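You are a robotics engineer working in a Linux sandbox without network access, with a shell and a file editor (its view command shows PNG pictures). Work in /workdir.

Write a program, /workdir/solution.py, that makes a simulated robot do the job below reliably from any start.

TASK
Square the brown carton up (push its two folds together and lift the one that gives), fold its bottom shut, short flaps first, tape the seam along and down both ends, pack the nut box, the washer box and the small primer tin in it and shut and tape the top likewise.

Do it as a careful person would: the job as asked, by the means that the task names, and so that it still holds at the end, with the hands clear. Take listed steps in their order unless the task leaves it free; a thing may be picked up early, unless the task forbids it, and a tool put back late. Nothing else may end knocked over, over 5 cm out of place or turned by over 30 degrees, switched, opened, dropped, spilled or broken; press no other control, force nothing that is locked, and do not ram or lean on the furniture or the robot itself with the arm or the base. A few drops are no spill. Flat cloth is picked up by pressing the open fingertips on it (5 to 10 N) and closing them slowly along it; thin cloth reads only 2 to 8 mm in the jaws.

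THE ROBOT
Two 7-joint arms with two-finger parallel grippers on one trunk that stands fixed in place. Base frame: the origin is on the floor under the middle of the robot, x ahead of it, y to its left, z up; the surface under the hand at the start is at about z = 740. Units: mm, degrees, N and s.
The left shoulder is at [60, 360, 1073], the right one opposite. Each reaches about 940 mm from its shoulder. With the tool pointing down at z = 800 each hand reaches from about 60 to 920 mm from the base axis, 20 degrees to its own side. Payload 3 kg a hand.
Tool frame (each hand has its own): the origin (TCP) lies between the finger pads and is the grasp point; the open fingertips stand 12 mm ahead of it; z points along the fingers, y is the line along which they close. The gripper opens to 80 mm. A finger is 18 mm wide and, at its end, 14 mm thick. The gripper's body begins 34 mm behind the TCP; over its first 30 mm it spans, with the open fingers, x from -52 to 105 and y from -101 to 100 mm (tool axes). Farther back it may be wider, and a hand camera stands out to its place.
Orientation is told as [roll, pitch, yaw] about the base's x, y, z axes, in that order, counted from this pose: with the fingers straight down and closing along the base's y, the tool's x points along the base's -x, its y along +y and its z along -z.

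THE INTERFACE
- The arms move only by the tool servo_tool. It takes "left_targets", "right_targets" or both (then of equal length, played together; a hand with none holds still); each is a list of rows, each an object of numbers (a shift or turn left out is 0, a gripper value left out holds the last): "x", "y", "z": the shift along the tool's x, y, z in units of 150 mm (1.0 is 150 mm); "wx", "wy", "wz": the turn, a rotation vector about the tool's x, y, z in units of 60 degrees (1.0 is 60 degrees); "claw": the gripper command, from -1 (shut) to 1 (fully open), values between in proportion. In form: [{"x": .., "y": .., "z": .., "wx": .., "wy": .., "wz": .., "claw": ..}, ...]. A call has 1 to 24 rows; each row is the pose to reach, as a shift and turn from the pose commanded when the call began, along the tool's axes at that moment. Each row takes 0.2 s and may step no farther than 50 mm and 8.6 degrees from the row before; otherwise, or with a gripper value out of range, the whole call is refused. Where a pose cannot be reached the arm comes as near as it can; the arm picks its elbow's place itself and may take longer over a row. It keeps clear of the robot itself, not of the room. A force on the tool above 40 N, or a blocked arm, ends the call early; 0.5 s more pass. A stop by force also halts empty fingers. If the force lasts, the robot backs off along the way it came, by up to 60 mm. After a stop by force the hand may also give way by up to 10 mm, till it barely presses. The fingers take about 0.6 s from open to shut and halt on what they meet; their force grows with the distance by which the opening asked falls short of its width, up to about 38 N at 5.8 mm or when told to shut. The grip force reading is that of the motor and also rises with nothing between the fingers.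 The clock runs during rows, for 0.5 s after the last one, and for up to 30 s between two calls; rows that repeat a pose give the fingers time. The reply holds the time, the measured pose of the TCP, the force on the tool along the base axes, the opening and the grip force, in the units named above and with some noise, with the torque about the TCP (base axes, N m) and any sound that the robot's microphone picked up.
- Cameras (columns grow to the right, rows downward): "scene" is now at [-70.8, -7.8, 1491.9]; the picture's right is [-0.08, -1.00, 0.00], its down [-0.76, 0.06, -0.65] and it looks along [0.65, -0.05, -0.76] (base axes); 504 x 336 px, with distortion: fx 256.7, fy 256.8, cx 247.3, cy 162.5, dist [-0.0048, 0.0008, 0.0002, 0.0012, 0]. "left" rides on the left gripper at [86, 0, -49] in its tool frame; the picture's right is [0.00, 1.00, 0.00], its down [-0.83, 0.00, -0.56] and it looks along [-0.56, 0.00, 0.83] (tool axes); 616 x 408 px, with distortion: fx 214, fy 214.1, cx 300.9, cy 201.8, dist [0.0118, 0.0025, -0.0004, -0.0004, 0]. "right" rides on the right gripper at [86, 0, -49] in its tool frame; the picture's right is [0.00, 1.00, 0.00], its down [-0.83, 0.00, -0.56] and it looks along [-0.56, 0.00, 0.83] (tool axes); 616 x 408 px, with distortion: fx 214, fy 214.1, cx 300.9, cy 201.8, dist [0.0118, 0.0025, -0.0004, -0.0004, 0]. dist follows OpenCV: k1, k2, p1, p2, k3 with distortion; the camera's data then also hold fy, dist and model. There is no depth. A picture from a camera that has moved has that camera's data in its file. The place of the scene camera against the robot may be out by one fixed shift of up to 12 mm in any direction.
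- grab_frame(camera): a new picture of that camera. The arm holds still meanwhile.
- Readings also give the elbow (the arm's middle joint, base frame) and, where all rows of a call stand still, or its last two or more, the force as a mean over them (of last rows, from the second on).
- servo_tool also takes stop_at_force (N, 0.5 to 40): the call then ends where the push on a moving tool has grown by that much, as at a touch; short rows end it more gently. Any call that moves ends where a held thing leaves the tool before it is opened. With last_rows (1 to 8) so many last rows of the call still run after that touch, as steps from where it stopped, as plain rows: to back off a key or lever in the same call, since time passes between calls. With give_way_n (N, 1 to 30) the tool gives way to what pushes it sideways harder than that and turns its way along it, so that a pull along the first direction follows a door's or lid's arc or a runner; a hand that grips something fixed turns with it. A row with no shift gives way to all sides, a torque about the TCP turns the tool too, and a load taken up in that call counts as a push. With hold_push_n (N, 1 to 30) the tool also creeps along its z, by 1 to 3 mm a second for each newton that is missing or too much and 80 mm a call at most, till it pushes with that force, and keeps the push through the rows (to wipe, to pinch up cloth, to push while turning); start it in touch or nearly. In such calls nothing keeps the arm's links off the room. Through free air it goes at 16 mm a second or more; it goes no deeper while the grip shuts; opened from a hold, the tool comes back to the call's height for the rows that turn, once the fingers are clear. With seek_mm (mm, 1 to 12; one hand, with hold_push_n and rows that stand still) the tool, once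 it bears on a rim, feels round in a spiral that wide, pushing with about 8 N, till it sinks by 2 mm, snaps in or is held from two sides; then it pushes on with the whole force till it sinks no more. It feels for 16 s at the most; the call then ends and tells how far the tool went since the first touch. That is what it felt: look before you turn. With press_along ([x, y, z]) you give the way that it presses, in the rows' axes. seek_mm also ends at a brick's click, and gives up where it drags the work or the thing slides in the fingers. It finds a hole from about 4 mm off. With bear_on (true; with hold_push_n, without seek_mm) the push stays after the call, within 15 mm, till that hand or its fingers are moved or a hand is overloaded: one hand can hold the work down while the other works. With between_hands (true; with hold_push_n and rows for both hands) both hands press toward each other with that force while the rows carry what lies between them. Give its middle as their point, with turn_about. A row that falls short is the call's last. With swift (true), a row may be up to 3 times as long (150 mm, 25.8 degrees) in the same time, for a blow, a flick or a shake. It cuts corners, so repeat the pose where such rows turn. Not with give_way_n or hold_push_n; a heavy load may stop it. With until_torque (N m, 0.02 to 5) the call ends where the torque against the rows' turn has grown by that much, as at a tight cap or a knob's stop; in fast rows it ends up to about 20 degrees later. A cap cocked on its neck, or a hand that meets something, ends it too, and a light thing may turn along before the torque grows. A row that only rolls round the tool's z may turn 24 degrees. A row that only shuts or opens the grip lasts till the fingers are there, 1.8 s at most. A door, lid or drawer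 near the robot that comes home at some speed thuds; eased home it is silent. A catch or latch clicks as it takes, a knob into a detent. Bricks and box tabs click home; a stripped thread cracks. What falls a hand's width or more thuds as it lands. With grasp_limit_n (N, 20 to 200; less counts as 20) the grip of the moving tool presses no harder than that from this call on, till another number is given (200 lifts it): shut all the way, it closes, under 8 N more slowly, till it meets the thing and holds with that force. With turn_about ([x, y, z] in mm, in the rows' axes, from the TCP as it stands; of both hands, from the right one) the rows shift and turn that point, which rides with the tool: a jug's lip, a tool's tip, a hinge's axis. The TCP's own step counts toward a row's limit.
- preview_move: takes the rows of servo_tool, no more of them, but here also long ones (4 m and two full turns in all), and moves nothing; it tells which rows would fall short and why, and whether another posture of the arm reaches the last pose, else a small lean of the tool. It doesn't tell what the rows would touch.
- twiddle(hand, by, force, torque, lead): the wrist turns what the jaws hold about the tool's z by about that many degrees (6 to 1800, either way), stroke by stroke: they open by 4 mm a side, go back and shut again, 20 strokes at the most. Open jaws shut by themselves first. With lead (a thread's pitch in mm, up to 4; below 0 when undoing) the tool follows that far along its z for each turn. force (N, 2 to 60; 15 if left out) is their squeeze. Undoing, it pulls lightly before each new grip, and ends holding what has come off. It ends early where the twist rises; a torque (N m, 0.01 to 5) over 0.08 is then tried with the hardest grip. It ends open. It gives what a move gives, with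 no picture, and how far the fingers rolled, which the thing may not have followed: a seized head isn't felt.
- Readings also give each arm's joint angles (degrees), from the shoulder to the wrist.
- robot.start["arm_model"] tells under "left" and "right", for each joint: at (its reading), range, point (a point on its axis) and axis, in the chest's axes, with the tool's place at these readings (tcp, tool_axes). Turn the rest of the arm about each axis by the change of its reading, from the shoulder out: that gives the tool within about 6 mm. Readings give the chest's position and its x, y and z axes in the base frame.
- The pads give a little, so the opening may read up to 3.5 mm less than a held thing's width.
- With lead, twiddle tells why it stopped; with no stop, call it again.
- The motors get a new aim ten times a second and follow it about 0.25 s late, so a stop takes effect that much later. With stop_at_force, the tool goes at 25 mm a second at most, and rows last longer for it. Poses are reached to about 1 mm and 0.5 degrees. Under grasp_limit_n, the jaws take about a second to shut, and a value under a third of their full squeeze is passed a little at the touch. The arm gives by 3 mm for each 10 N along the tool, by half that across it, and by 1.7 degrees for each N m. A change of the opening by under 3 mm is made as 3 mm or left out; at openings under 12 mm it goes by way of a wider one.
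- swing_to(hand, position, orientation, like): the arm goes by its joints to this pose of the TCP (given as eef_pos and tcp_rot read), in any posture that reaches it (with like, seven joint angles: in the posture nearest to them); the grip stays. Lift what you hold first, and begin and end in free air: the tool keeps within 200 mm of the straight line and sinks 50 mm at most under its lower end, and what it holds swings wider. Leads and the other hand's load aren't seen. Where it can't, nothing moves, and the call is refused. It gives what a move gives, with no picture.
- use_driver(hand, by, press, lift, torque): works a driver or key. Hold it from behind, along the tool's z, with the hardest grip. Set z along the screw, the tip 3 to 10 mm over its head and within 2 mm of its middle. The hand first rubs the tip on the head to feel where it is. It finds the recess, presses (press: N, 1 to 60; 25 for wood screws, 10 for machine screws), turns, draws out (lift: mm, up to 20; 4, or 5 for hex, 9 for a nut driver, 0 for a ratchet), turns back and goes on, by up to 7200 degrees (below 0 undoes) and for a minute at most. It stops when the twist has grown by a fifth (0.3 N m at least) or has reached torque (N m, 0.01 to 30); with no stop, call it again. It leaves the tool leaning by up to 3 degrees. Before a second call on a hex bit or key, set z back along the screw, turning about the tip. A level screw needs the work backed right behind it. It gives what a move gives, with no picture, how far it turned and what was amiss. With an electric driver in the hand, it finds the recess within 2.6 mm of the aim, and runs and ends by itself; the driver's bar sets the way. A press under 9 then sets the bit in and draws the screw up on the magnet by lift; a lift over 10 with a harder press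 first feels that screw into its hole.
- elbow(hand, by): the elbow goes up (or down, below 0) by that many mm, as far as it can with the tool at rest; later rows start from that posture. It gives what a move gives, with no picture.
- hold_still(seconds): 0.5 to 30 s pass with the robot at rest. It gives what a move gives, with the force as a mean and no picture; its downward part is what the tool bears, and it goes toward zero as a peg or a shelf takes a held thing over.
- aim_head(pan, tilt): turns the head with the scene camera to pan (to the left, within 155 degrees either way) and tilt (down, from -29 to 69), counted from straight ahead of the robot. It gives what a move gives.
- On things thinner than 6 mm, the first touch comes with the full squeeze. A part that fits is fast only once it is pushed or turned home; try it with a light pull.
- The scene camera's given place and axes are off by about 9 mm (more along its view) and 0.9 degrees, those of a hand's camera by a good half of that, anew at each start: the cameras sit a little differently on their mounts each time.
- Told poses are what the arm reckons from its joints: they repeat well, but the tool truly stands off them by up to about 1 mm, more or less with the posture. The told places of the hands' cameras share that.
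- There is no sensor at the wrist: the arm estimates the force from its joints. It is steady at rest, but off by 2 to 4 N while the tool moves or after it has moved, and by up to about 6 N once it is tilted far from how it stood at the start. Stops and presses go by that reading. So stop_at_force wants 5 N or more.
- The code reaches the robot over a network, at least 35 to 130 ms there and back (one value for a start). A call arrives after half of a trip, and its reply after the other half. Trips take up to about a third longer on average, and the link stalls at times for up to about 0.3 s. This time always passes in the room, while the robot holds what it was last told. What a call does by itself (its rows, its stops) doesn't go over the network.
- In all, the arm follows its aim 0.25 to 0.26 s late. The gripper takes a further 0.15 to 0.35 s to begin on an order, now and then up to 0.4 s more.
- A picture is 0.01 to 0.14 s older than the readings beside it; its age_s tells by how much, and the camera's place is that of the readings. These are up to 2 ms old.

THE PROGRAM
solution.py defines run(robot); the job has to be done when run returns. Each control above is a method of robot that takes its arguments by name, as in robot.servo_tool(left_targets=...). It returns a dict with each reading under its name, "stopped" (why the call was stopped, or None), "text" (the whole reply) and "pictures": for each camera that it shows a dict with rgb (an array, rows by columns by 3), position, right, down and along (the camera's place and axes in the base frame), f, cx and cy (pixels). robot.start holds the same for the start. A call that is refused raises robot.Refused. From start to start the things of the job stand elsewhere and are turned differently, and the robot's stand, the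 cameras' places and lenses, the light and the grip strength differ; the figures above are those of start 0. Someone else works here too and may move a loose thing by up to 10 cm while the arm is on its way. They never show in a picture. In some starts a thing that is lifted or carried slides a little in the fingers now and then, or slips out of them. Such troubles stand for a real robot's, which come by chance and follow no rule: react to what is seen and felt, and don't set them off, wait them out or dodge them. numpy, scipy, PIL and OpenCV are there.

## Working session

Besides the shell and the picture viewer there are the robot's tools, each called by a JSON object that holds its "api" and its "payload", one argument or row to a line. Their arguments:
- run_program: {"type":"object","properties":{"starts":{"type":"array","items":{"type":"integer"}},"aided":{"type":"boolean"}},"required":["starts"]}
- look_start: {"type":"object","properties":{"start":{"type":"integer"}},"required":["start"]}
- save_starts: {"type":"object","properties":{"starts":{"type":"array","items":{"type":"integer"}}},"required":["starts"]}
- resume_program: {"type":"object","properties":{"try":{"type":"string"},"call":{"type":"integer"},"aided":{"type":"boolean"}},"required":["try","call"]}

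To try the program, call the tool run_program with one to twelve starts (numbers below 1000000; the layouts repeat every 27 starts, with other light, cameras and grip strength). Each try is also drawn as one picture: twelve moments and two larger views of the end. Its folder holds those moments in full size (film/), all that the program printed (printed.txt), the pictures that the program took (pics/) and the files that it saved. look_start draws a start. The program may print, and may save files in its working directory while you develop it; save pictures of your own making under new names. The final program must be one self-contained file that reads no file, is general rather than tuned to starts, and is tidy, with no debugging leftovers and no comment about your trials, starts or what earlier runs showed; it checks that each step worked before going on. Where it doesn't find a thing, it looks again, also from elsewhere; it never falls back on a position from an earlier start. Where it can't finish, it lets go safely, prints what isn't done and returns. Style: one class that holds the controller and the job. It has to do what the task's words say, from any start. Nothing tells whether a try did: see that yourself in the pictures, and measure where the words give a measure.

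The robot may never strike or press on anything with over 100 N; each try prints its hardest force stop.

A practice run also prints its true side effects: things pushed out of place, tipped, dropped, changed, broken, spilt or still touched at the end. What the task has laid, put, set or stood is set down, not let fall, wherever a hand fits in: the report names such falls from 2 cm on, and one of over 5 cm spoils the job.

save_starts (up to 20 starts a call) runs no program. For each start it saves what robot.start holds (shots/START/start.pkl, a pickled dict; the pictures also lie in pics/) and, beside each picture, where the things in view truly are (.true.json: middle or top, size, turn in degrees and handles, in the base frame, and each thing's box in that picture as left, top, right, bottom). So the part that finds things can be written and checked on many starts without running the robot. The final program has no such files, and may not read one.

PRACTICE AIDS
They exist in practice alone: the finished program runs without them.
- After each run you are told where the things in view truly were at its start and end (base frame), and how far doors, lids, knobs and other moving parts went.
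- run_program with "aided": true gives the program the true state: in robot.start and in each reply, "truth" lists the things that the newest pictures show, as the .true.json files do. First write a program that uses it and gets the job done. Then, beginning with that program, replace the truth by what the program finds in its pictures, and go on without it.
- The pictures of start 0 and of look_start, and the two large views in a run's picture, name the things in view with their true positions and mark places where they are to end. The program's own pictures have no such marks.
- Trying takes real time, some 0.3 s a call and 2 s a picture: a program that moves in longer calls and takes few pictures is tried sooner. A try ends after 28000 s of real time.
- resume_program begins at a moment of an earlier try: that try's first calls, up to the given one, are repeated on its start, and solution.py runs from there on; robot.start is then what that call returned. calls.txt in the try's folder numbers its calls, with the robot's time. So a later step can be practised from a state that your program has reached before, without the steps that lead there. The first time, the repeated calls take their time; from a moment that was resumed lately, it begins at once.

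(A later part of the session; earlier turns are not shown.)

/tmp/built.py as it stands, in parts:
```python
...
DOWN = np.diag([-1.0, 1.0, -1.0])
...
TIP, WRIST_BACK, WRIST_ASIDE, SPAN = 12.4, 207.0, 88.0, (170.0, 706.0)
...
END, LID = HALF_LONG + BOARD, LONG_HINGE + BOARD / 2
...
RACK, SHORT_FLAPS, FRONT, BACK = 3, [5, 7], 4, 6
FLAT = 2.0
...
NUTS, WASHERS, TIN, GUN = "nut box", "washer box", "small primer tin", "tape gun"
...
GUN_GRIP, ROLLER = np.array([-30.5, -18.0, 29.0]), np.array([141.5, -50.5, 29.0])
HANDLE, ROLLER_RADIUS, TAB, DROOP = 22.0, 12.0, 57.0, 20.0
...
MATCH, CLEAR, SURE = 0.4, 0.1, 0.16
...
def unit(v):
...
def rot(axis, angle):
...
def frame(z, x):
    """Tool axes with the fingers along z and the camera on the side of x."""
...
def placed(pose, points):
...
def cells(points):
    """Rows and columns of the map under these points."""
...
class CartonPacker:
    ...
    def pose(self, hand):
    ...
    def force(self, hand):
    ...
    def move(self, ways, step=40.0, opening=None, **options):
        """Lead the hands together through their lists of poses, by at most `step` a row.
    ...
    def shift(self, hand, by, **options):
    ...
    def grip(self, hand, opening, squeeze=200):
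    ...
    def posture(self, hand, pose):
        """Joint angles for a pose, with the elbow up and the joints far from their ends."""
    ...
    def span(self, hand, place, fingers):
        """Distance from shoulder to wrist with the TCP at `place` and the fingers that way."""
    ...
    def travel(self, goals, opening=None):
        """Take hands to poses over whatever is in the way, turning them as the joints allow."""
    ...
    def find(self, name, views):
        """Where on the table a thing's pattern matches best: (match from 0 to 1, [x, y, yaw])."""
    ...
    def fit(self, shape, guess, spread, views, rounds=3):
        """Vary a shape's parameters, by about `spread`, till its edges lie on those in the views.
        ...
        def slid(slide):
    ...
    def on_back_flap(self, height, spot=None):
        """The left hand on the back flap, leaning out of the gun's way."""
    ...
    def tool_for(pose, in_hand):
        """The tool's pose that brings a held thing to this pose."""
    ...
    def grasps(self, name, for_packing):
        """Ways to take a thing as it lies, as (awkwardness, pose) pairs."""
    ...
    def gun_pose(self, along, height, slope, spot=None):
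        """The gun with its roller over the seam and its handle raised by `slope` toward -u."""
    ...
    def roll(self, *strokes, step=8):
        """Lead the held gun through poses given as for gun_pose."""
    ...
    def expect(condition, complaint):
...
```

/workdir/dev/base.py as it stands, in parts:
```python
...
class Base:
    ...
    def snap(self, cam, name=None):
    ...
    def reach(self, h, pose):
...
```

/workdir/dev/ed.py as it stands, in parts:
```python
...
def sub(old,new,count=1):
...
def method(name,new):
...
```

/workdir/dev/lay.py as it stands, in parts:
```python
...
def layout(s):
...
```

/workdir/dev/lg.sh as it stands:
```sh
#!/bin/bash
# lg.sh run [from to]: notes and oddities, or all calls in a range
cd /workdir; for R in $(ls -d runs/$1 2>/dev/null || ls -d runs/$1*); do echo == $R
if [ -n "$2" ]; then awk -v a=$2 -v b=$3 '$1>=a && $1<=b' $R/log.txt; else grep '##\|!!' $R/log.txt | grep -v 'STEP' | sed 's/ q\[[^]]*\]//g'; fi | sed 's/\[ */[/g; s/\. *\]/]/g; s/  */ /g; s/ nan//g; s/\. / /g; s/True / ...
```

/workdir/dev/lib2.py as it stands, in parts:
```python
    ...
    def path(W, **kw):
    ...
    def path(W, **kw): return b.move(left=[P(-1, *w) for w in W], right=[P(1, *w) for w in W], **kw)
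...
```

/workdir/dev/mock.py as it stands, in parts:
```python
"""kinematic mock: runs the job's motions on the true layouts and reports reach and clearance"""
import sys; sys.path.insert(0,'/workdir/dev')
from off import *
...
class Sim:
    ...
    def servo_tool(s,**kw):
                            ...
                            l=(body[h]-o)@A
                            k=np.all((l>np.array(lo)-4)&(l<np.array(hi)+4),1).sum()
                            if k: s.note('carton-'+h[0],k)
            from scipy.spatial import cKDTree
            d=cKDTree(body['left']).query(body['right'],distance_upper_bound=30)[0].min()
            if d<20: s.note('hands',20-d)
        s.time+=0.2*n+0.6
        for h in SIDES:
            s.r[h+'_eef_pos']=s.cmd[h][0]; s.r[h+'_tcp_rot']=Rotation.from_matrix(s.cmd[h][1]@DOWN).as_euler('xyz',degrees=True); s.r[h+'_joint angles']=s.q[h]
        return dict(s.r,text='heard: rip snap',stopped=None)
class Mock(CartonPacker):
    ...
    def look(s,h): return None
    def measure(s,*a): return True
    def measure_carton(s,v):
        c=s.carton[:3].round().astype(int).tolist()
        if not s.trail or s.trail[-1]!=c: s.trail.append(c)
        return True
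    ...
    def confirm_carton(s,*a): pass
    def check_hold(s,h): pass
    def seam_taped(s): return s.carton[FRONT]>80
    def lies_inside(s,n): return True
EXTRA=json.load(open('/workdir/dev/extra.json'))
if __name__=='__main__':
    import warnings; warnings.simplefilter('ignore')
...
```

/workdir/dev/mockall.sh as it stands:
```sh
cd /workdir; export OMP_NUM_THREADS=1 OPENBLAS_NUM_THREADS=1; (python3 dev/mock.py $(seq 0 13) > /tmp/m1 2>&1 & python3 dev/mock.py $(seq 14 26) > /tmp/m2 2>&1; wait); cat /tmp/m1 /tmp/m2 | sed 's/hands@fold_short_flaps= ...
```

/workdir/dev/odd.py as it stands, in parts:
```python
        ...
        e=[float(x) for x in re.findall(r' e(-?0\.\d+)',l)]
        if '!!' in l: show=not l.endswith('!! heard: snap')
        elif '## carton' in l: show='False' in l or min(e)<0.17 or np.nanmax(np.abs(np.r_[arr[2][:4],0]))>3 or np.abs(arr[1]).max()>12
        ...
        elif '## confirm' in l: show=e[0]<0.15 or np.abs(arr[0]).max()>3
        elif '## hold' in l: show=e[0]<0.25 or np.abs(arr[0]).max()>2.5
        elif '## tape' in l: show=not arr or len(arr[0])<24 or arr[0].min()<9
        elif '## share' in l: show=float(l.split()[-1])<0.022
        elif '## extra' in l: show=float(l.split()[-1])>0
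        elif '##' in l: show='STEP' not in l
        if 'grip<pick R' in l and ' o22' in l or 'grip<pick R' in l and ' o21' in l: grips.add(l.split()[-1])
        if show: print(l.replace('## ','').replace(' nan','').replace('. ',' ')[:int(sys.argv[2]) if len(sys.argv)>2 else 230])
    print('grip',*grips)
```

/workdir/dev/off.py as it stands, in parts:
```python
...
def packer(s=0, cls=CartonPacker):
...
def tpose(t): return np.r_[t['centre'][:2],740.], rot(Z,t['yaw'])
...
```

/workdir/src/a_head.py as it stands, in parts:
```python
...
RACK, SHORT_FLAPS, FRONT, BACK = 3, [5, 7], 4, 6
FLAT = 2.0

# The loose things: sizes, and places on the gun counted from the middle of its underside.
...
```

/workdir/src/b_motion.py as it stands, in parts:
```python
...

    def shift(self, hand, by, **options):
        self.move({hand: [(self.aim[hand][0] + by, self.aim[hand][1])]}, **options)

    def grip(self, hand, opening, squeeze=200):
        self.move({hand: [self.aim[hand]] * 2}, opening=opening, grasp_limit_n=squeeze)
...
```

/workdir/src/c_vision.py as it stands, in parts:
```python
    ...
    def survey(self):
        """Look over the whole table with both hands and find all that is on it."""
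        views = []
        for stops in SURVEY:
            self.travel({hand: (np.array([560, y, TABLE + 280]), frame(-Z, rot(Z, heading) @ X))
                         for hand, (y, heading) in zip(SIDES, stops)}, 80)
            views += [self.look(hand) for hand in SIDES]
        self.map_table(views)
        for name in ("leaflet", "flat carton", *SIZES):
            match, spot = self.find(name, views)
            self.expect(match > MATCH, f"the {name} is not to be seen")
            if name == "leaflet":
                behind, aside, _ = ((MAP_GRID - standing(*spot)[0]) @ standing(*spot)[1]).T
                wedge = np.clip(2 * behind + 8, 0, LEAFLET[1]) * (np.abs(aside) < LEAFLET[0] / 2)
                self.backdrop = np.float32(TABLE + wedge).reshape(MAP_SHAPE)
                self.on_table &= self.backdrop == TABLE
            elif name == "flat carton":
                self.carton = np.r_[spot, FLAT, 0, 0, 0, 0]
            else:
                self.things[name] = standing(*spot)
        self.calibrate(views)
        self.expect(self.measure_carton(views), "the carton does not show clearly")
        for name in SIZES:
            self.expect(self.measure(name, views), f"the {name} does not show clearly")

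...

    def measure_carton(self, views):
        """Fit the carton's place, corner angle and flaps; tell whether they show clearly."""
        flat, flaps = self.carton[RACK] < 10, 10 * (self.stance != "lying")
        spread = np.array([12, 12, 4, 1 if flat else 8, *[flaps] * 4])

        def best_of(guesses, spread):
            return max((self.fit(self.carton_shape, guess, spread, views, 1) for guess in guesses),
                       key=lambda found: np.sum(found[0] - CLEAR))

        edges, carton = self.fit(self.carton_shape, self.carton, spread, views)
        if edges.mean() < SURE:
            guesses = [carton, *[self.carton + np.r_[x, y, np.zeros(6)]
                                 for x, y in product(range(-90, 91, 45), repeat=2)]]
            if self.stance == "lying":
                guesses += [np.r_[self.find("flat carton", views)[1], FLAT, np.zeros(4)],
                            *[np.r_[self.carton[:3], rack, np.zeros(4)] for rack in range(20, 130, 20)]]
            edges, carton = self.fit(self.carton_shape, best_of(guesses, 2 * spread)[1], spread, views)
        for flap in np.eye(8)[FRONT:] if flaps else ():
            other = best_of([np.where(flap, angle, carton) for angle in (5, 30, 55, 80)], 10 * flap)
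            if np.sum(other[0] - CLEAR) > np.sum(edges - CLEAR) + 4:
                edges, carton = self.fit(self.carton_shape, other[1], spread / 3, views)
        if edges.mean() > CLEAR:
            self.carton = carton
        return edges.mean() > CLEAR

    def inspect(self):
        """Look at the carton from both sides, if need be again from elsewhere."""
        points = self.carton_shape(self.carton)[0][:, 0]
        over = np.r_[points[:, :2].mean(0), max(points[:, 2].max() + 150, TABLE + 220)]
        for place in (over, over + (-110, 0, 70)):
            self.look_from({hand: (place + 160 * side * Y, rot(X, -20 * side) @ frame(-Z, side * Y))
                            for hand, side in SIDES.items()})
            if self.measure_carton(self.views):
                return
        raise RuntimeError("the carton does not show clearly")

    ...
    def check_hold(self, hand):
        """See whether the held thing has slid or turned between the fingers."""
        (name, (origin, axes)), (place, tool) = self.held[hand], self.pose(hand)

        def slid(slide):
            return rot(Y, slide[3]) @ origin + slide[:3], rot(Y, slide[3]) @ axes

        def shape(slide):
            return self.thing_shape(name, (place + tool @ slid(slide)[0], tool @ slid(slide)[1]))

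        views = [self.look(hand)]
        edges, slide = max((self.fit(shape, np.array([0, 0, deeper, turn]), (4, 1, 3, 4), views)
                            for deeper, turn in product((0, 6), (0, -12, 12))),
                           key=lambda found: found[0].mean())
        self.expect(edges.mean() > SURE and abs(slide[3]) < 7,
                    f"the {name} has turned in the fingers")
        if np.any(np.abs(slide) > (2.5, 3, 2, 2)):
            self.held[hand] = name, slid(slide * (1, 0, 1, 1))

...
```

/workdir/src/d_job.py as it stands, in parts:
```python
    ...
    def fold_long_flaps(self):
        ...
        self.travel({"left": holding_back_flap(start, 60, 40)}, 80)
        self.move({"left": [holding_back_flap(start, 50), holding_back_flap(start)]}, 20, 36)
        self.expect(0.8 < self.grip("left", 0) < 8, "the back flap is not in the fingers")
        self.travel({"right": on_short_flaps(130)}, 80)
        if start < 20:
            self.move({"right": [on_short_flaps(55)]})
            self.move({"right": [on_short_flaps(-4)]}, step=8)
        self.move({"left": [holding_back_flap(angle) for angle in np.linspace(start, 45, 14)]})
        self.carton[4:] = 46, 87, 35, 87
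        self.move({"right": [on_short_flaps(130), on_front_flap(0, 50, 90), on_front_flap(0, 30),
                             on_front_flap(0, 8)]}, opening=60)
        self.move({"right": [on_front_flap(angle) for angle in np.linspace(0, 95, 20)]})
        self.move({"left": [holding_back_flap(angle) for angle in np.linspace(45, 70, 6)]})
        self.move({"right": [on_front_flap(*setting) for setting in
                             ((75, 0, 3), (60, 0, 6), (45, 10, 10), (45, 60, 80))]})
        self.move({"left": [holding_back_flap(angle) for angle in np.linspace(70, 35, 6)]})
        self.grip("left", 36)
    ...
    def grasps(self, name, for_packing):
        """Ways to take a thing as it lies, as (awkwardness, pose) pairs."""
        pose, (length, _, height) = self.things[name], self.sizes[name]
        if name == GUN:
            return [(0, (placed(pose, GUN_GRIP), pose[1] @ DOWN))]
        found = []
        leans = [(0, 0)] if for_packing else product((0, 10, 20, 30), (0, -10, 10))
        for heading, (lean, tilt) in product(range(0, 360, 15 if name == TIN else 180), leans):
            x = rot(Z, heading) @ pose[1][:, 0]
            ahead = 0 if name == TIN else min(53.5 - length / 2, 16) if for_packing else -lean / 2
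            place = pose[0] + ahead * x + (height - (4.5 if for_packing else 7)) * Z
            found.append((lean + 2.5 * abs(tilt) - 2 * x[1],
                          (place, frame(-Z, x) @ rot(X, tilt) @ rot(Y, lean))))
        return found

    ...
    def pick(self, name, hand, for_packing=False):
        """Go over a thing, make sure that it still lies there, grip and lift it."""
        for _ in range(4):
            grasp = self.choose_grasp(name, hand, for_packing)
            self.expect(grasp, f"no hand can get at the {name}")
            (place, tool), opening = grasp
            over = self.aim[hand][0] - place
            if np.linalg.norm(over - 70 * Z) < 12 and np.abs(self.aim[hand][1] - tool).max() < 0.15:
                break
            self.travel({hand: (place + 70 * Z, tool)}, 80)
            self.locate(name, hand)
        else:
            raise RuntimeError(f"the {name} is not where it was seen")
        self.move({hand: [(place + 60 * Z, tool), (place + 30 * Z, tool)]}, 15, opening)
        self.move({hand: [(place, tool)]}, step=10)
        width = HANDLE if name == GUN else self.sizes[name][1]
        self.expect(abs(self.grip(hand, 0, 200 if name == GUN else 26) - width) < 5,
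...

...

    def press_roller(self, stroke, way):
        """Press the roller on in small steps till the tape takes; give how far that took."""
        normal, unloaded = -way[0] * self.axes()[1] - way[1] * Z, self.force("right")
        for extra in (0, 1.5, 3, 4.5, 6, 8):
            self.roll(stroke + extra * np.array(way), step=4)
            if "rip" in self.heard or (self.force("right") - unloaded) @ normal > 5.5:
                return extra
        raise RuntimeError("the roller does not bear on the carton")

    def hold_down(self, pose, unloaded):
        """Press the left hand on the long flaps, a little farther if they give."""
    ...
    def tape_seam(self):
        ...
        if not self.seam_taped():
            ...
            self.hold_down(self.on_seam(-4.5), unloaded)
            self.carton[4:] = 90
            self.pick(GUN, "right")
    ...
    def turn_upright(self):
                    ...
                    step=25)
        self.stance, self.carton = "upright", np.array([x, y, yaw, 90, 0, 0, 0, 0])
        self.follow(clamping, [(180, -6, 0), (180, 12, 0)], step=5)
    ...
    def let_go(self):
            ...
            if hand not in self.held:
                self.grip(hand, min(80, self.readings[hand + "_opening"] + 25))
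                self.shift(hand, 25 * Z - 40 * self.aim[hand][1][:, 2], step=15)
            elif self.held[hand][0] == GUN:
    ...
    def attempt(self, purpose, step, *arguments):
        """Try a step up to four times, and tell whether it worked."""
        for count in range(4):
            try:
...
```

View /tmp/o.png

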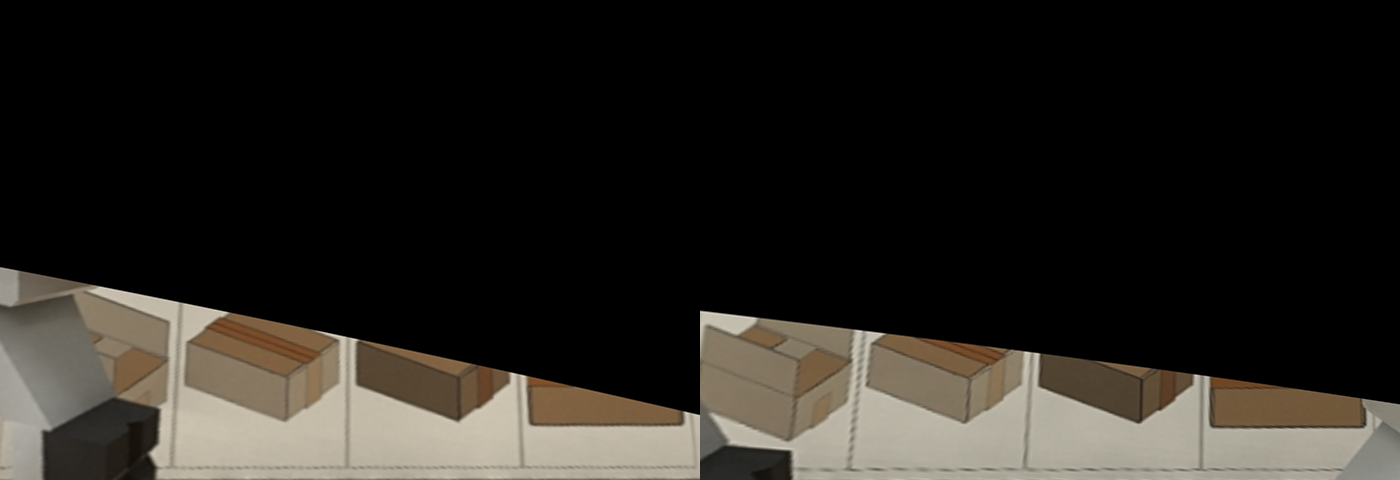

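```bash
cd /workdir && W=170 dev/lg.sh 073_start17 80 98 | sed 's/ q\[[^]]*\]//g' | grep 'carton\|fold_short'; python3 - <<'E'
import sys; sys.path.insert(0,'dev')
from ed import *
method('press_roller','''    def press_roller(self, stroke, way):
        """Feel for the carton with the roller; give how far along `way` it begins to bear."""
        normal, unloaded = -way[0] * self.axes()[1] - way[1] * Z, self.force("right")
        for distance in np.arange(2, 24, 1.5):
            self.roll(stroke + distance * np.array(way), step=4)
            push = (self.force("right") - unloaded) @ normal
            if push > 4.5:
                return distance - push / 3
        raise RuntimeError("the roller does not bear on the carton")
''')
method('run_gun','''    def tape_far_end(self):
        """Roll the tape up the far wall and over the edge onto the seam."""
        self.travel({"right": self.tool_for(self.gun_pose(END + 32, 40, 90), self.held["right"][1])})
        self.check_hold("right")
        self.roll((END + 32, 30, 90), (END + 24, -TAB, 88), step=20)
        # Pushed across, the gun gives in the fingers and bears well only while it is pushed deeper.
        for height in (-TAB, 17 - TAB, 34 - TAB):
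            self.roll((END + 9, height, 87), (END + 3, height, 87), (END - 3, height + 17, 87), step=4)
        self.roll((END + 16, -4, 87), (END + 14, 22, 90), (END - 8, 22, 92))
        longer = 22 - ROLLER_RADIUS - self.press_roller((END - 8, 22, 92), (0, -1, 0))
        origin, axes = self.held["right"][1]
        self.held["right"] = GUN, (origin + longer * axes[:, 0], axes)
        self.roll((END - 40, 8.5, 92))
        self.roll((50, 8.5, 92))

    def tape_near_end(self):
        """Roll the tape on along the seam and down the near wall, and tilt the gun to cut it."""
        self.roll((-40, 8.5, 65), (-80, 8, 45), (-110, 6.5, 30), step=12)
        self.roll((2 - END, 7.5, 25), (-END - 6, 7, 20), (-END - 10.5, 2, 20), (-END - 12.5, -5, 20),
                  (-END - 15, -16, 18))
        wall = self.press_roller((-END - 15, -16, 18), (1, 0, 0)) - END - 15
        self.roll((wall + 2.5, -24, 17), (wall + 3.5, -TAB, 15), step=5)
        for slopes in ((27, 39, 48), (51,), (54,)):
            self.roll(*[(wall + slope / 7, -TAB, slope) for slope in slopes], step=15)
            if "snap" in self.heard:
                break
        self.roll((-END - 32, -TAB, 48), step=15)

    def run_gun(self):
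        """Tape the seam in one run, with the left hand stepping aside on the way."""
        (_, u, d), (place, tool) = self.axes(), self.aim["left"]
        self.tape_far_end()
        self.move({"left": [(place + 40 * Z - 20 * u, tool), (place + 50 * Z + 160 * d, tool)]})
        self.travel({"left": self.on_back_flap(40)}, 76)
        self.hold_down(self.on_back_flap(-7), self.force("left"))
        self.tape_near_end()
        self.shift("right", 60 * Z - 20 * u - 150 * d)
        self.shift("left", 60 * Z)
''')
# hold check: the gun's slide along its handle does not show
sub('''        views = [self.look(hand)]
        edges, slide = max((self.fit(shape, np.array([0, 0, deeper, turn]), (4, 1, 3, 4), views)''','''        views = [self.look(hand)]
        edges, slide = max((self.fit(shape, np.array([0, 0, deeper, turn]), (4, 1, 3, 4), views)''')
sub('''        if np.any(np.abs(slide) > (2.5, 3, 2, 2)):
            self.held[hand] = name, slid(slide * (1, 0, 1, 1))''','''        # The fingers centre what they hold, and a slide along the gun's handle hardly shows.
        slide *= (name != GUN, 0, 1, 1)
        if np.abs(slide).max() > 2.3:
            self.held[hand] = name, slid(slide)''')
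# reach
method('shift','''    def shift(self, hand, by, **options):
        place, tool = self.aim[hand]
        self.move({hand: [(self.within_reach(hand, place + by, tool), tool)]}, **options)
''')
method('cleared','''    def within_reach(self, hand, place, tool):
        """The place, drawn toward the shoulder if the arm is too short for it."""
        inward = unit((self.chest + self.arms[hand]["point"][0] - place) * (1, 1, 0))
        for _ in range(4):
            place = place + inward * max(0.0, self.span(hand, place, tool[:, 2]) - SPAN[1])
        return place

    def cleared(self, hand, place, tool, body, heights):
        """The pose raised till the hand clears the relief, and drawn in till it is in reach."""
        tool = frame(unit(tool[:, 2]), tool[:, 0])
        for _ in range(2):
            points = placed((place, tool), body)
            lift = max(0.0, np.max(heights[cells(points)] + 22 - points[:, 2]))
            place = self.within_reach(hand, place + lift * Z, tool)
        return place, tool
''')
sub('''            return [(0, (placed(pose, GUN_GRIP), pose[1] @ DOWN))]''','''            return [(5 * lean, (placed(pose, GUN_GRIP - lean / 6 * X), pose[1] @ DOWN @ rot(Y, -lean)))
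                    for lean in (0, 4, 8, 12)]''')
sub('''        self.move({hand: [(place, tool)]}, step=10)
        width''','''        self.move({hand: [(place, tool)]}, step=5, stop_at_force=10)
        self.expect(not self.readings["stopped"], f"the fingers came down on the {name}")
        width''')
sub('''                self.grip(hand, min(80, self.readings[hand + "_opening"] + 25))
''','''                opening = self.readings[hand + "_opening"]
                if opening > 0.8 and self.readings[hand + "_grip_force"] > 8:
                    self.grip(hand, min(80, opening + 25))
''')
sub('''up to four times, and tell whether it worked."""
        for count in range(4):''','''up to six times, and tell whether it worked."""
        for count in range(6):''')
method('measure_carton','''    def measure_carton(self, views):
        """Fit the carton's place, corner angle and flaps; tell whether they show clearly."""
        flat, flaps = self.carton[RACK] < 10, 10 * (self.stance != "lying")
        spread = np.array([12, 12, 4, 1 if flat else 8, *[flaps] * 4])

        def merit(found):
            return np.sum(found[0] - CLEAR)

        def best_of(guesses, spread):
            return max((self.fit(self.carton_shape, guess, spread, views, 1) for guess in guesses),
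                       key=merit)

        def refined(guess):
            found = self.fit(self.carton_shape, guess, spread, views)
            for flap in np.eye(8)[FRONT:] if flaps else ():
                angles = [np.where(flap, angle, found[1]) for angle in (5, 30, 55, 80)]
                other = best_of(angles, 10 * flap)
                if merit(other) > merit(found) + 4:
                    found = self.fit(self.carton_shape, other[1], spread / 3, views)
            return found

        edges, carton = found = refined(self.carton)
        if edges.mean() < SURE:
            guesses = [carton, *[self.carton + np.r_[x, y, np.zeros(6)]
                                 for x, y in product(range(-90, 91, 45), repeat=2)]]
            if flaps:
                guesses += [np.r_[self.carton[:FRONT], angles] for angles in (CREASED, SHUT)]
            else:
                guesses += [np.r_[self.carton[:3], rack, OPEN] for rack in range(20, 130, 20)]
                guesses.append(np.r_[self.find("flat carton", views)[1], FLAT, OPEN])
            edges, carton = max(found, refined(best_of(guesses, 2 * spread)[1]), key=merit)
        if edges.mean() > CLEAR:
            self.carton = carton
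        return edges.mean() > CLEAR
''')
sub('FLAT = 2.0\n','FLAT, OPEN, CREASED, SHUT = 2.0, (0, 0, 0, 0), (46, 87, 35, 87), (90, 90, 90, 90)\n')
sub('self.carton[4:] = 46, 87, 35, 87','self.carton[FRONT:] = CREASED')
sub('self.carton[4:] = 90','self.carton[FRONT:] = SHUT')
sub('np.r_[spot, FLAT, 0, 0, 0, 0]','np.r_[spot, FLAT, OPEN]')
sub('np.array([x, y, yaw, 90, 0, 0, 0, 0])','np.r_[x, y, yaw, 90, OPEN]')
s=open('dev/mock.py').read()
s=s.replace("    def check_hold(s,h): pass\n","""    def check_hold(s,h): pass
    def unwind(s,h): s.robot.q[h]=s.posture(h,s.aim[h]); s.readings[h+'_joint angles']=s.robot.q[h]
    def press_roller(s,st,way): return 10 if way[1] else 3
    def hold_down(s,pose,u): s.move({'left':[pose]})
""").replace("s.r[h+'_joint angles']=s.q[h]","s.r[h+'_joint angles']=s.q[h]")
open('dev/mock.py','w').write(s)
s=open('dev/odd.py').read().replace("show=float(l.split()[-1])>0","extras.append(round(float(l.split()[-1]),1))").replace("low={}","extras=[]").replace("print('grip',*grips)","print('grip',*grips,'touch',*extras)").replace("show=not l.endswith('!! heard: snap')","show=not re.search(r'!! heard: snap(, rip)*$',l)").replace("show=e[0]<0.25 or np.abs(arr[0]).max()>2.5","show=e[0]<0.22 or np.abs(arr[0][('gun' in l):]).max()>3.5").replace("show='STEP' not in l","show='STEP' not in l and 'swing' not in l")
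open('dev/odd.py','w').write(s)
E
cat > /tmp/t.py <<'E'
import sys; sys.path.insert(0,'/workdir/dev')
from mock import *
p=packer(0); out=[]
for n in range(27):
    T={k.replace('red ',''):v for k,v in layout(n).items()}; T.update(EXTRA.get(str(n),{})); p.things[GUN]=tpose(T[GUN])
    out.append((round(p.span('right',*[(g[0],g[1][:,2]) for _,g in p.grasps(GUN,0)][0])),n,T[GUN]['centre'][:2],[round(p.span('right',g[0],g[1][:,2])) for _,g in p.grasps(GUN,0)]))
print(*sorted(out)[-6:],sep='\n'); print([o for o in out if o[1]==25])
E
python3 /tmp/t.py
```

```text
81 carton e0.25 e0.25 n1058 [654.5 -196.3 -87.8 86.3 -0.5 1.4 0.5 -0.9] drift [-4.1 0.3 -0.2] err [0 -1.8 0.2 -0 -0.6 1.4 0.5 -1.3] 2s
82 199s travel<fold_short_flaps L[674 -32 1059] F[0.5 -0.7 -2.9] o0 g17 R[686 -358 1058] F[0.8 -0.1 -1.4] o0 g17 
83 200s fold_short_flaps L[675 -49 1008] F[2 1.6 -1.6] o0 g17 R[686 -341 1008] F[0.6 -0.8 -0.8] o0 g18 
84 205s fold_short_flaps L[677 -127 936] F[4 -4 2.4] o0 g17 R[683 -262 934] F[0.5 3.9 3.1] o0 g17 
85 206s fold_short_flaps L[677 -118 920] F[2.7 -6.2 2.3] o0 g17 R[684 -271 918] F[0.9 5.3 0.8] o0 g17 
86 208s fold_short_flaps L[677 -102 1080] F[0.3 -0.7 -1.1] o0 g17 R[684 -288 1079] F[1.6 0 0.8] o0 g17 
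89 carton e0.23 e0.23 n917 [655.4 -196.5 -88.3 89.1 -0.2 62.3 0.3 26.4] drift [0.9 -0.3 -0.5] err [0.4 -1 -0.3 0.1 -0.3 1.3 0.3 -32.5] 2s
96 carton e0.23 e0.23 n923 [655.2 -197.2 -88.1 89.4 -0.2 62.8 0.2 25.4] drift [-0.2 -0.7 0.2] err [0.2 -1.7 -0.1 0.4 -0.3 1.8 0.2 -33.5] 2s
97 228s travel<fold_short_flaps L[676 -34 1058] F[0.2 0.8 -0.7] o0 g17 R[686 -358 1058] F[0.9 -0.7 -0.3] o0 g17 
98 229s fold_short_flaps L[676 -51 1008] F[1.4 0.2 -0.6] o0 g17 R[686 -341 1008] F[1.7 -0.6 -1] o0 g17 
(642, 19, [758.0, -602.0], [642, 631, 620, 610])
(647, 22, [786.0, -556.0], [647, 634, 622, 610])
(659, 2, [726.0, -726.0], [659, 647, 636, 625])
(668, 21, [716.0, -766.0], [668, 656, 644, 632])
(675, 14, [736.0, -744.0], [675, 663, 651, 640])
(683, 10, [786.0, -644.0], [683, 672, 662, 652])
[(612, 25, [738.0, -598.0], [612, 599, 587, 575])]
```

```bash
cd /workdir && ls && wc src/*.py && cat dev/build.sh && ls dev
```

```text
dev
pics
runs
shots
solution.py
src
start0
  169  1058  7302 src/a_head.py
  224  1448 12561 src/b_motion.py
  394  2514 22055 src/c_vision.py
  594  3751 31135 src/d_job.py
 1381  8771 73053 total
#!/bin/bash
# build.sh STRICT LAST_STEP [state file]: solution.py = src + harness
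cd /workdir; cat src/*.py dev/harness.py > solution.py
echo "STRICT, LAST_STEP = ${1:-0}, ${2:-99}" >> solution.py
[ -n "$3" ] && echo "RESUME = '$(base64 -w0 $3)'" >> solution.py
python3 -c "import solution" && date +%T
aik.py
base.py
build.sh
e1.py
e10.py
e11.py
e2.py
e3.py
e4.py
e5.py
e6.py
e7.py
e8.py
e9.py
ed.py
exp.sh
extra.json
far.py
harness.py
holds.py
ik.py
k1.py
k2.py
k3.py
k4.py
lay.py
lg.sh
lib2.py
log.sh
mk.sh
mock.py
mockall.sh
odd.py
off.py
p1.py
p10.py
p11.py
p12.py
p2.py
p3.py
p4.py
p5.py
p6.py
p7.py
p8.py
p9.py
pv.py
sheet.py
t_preview.py
t_survey.py
tabs.py
vis.py
```

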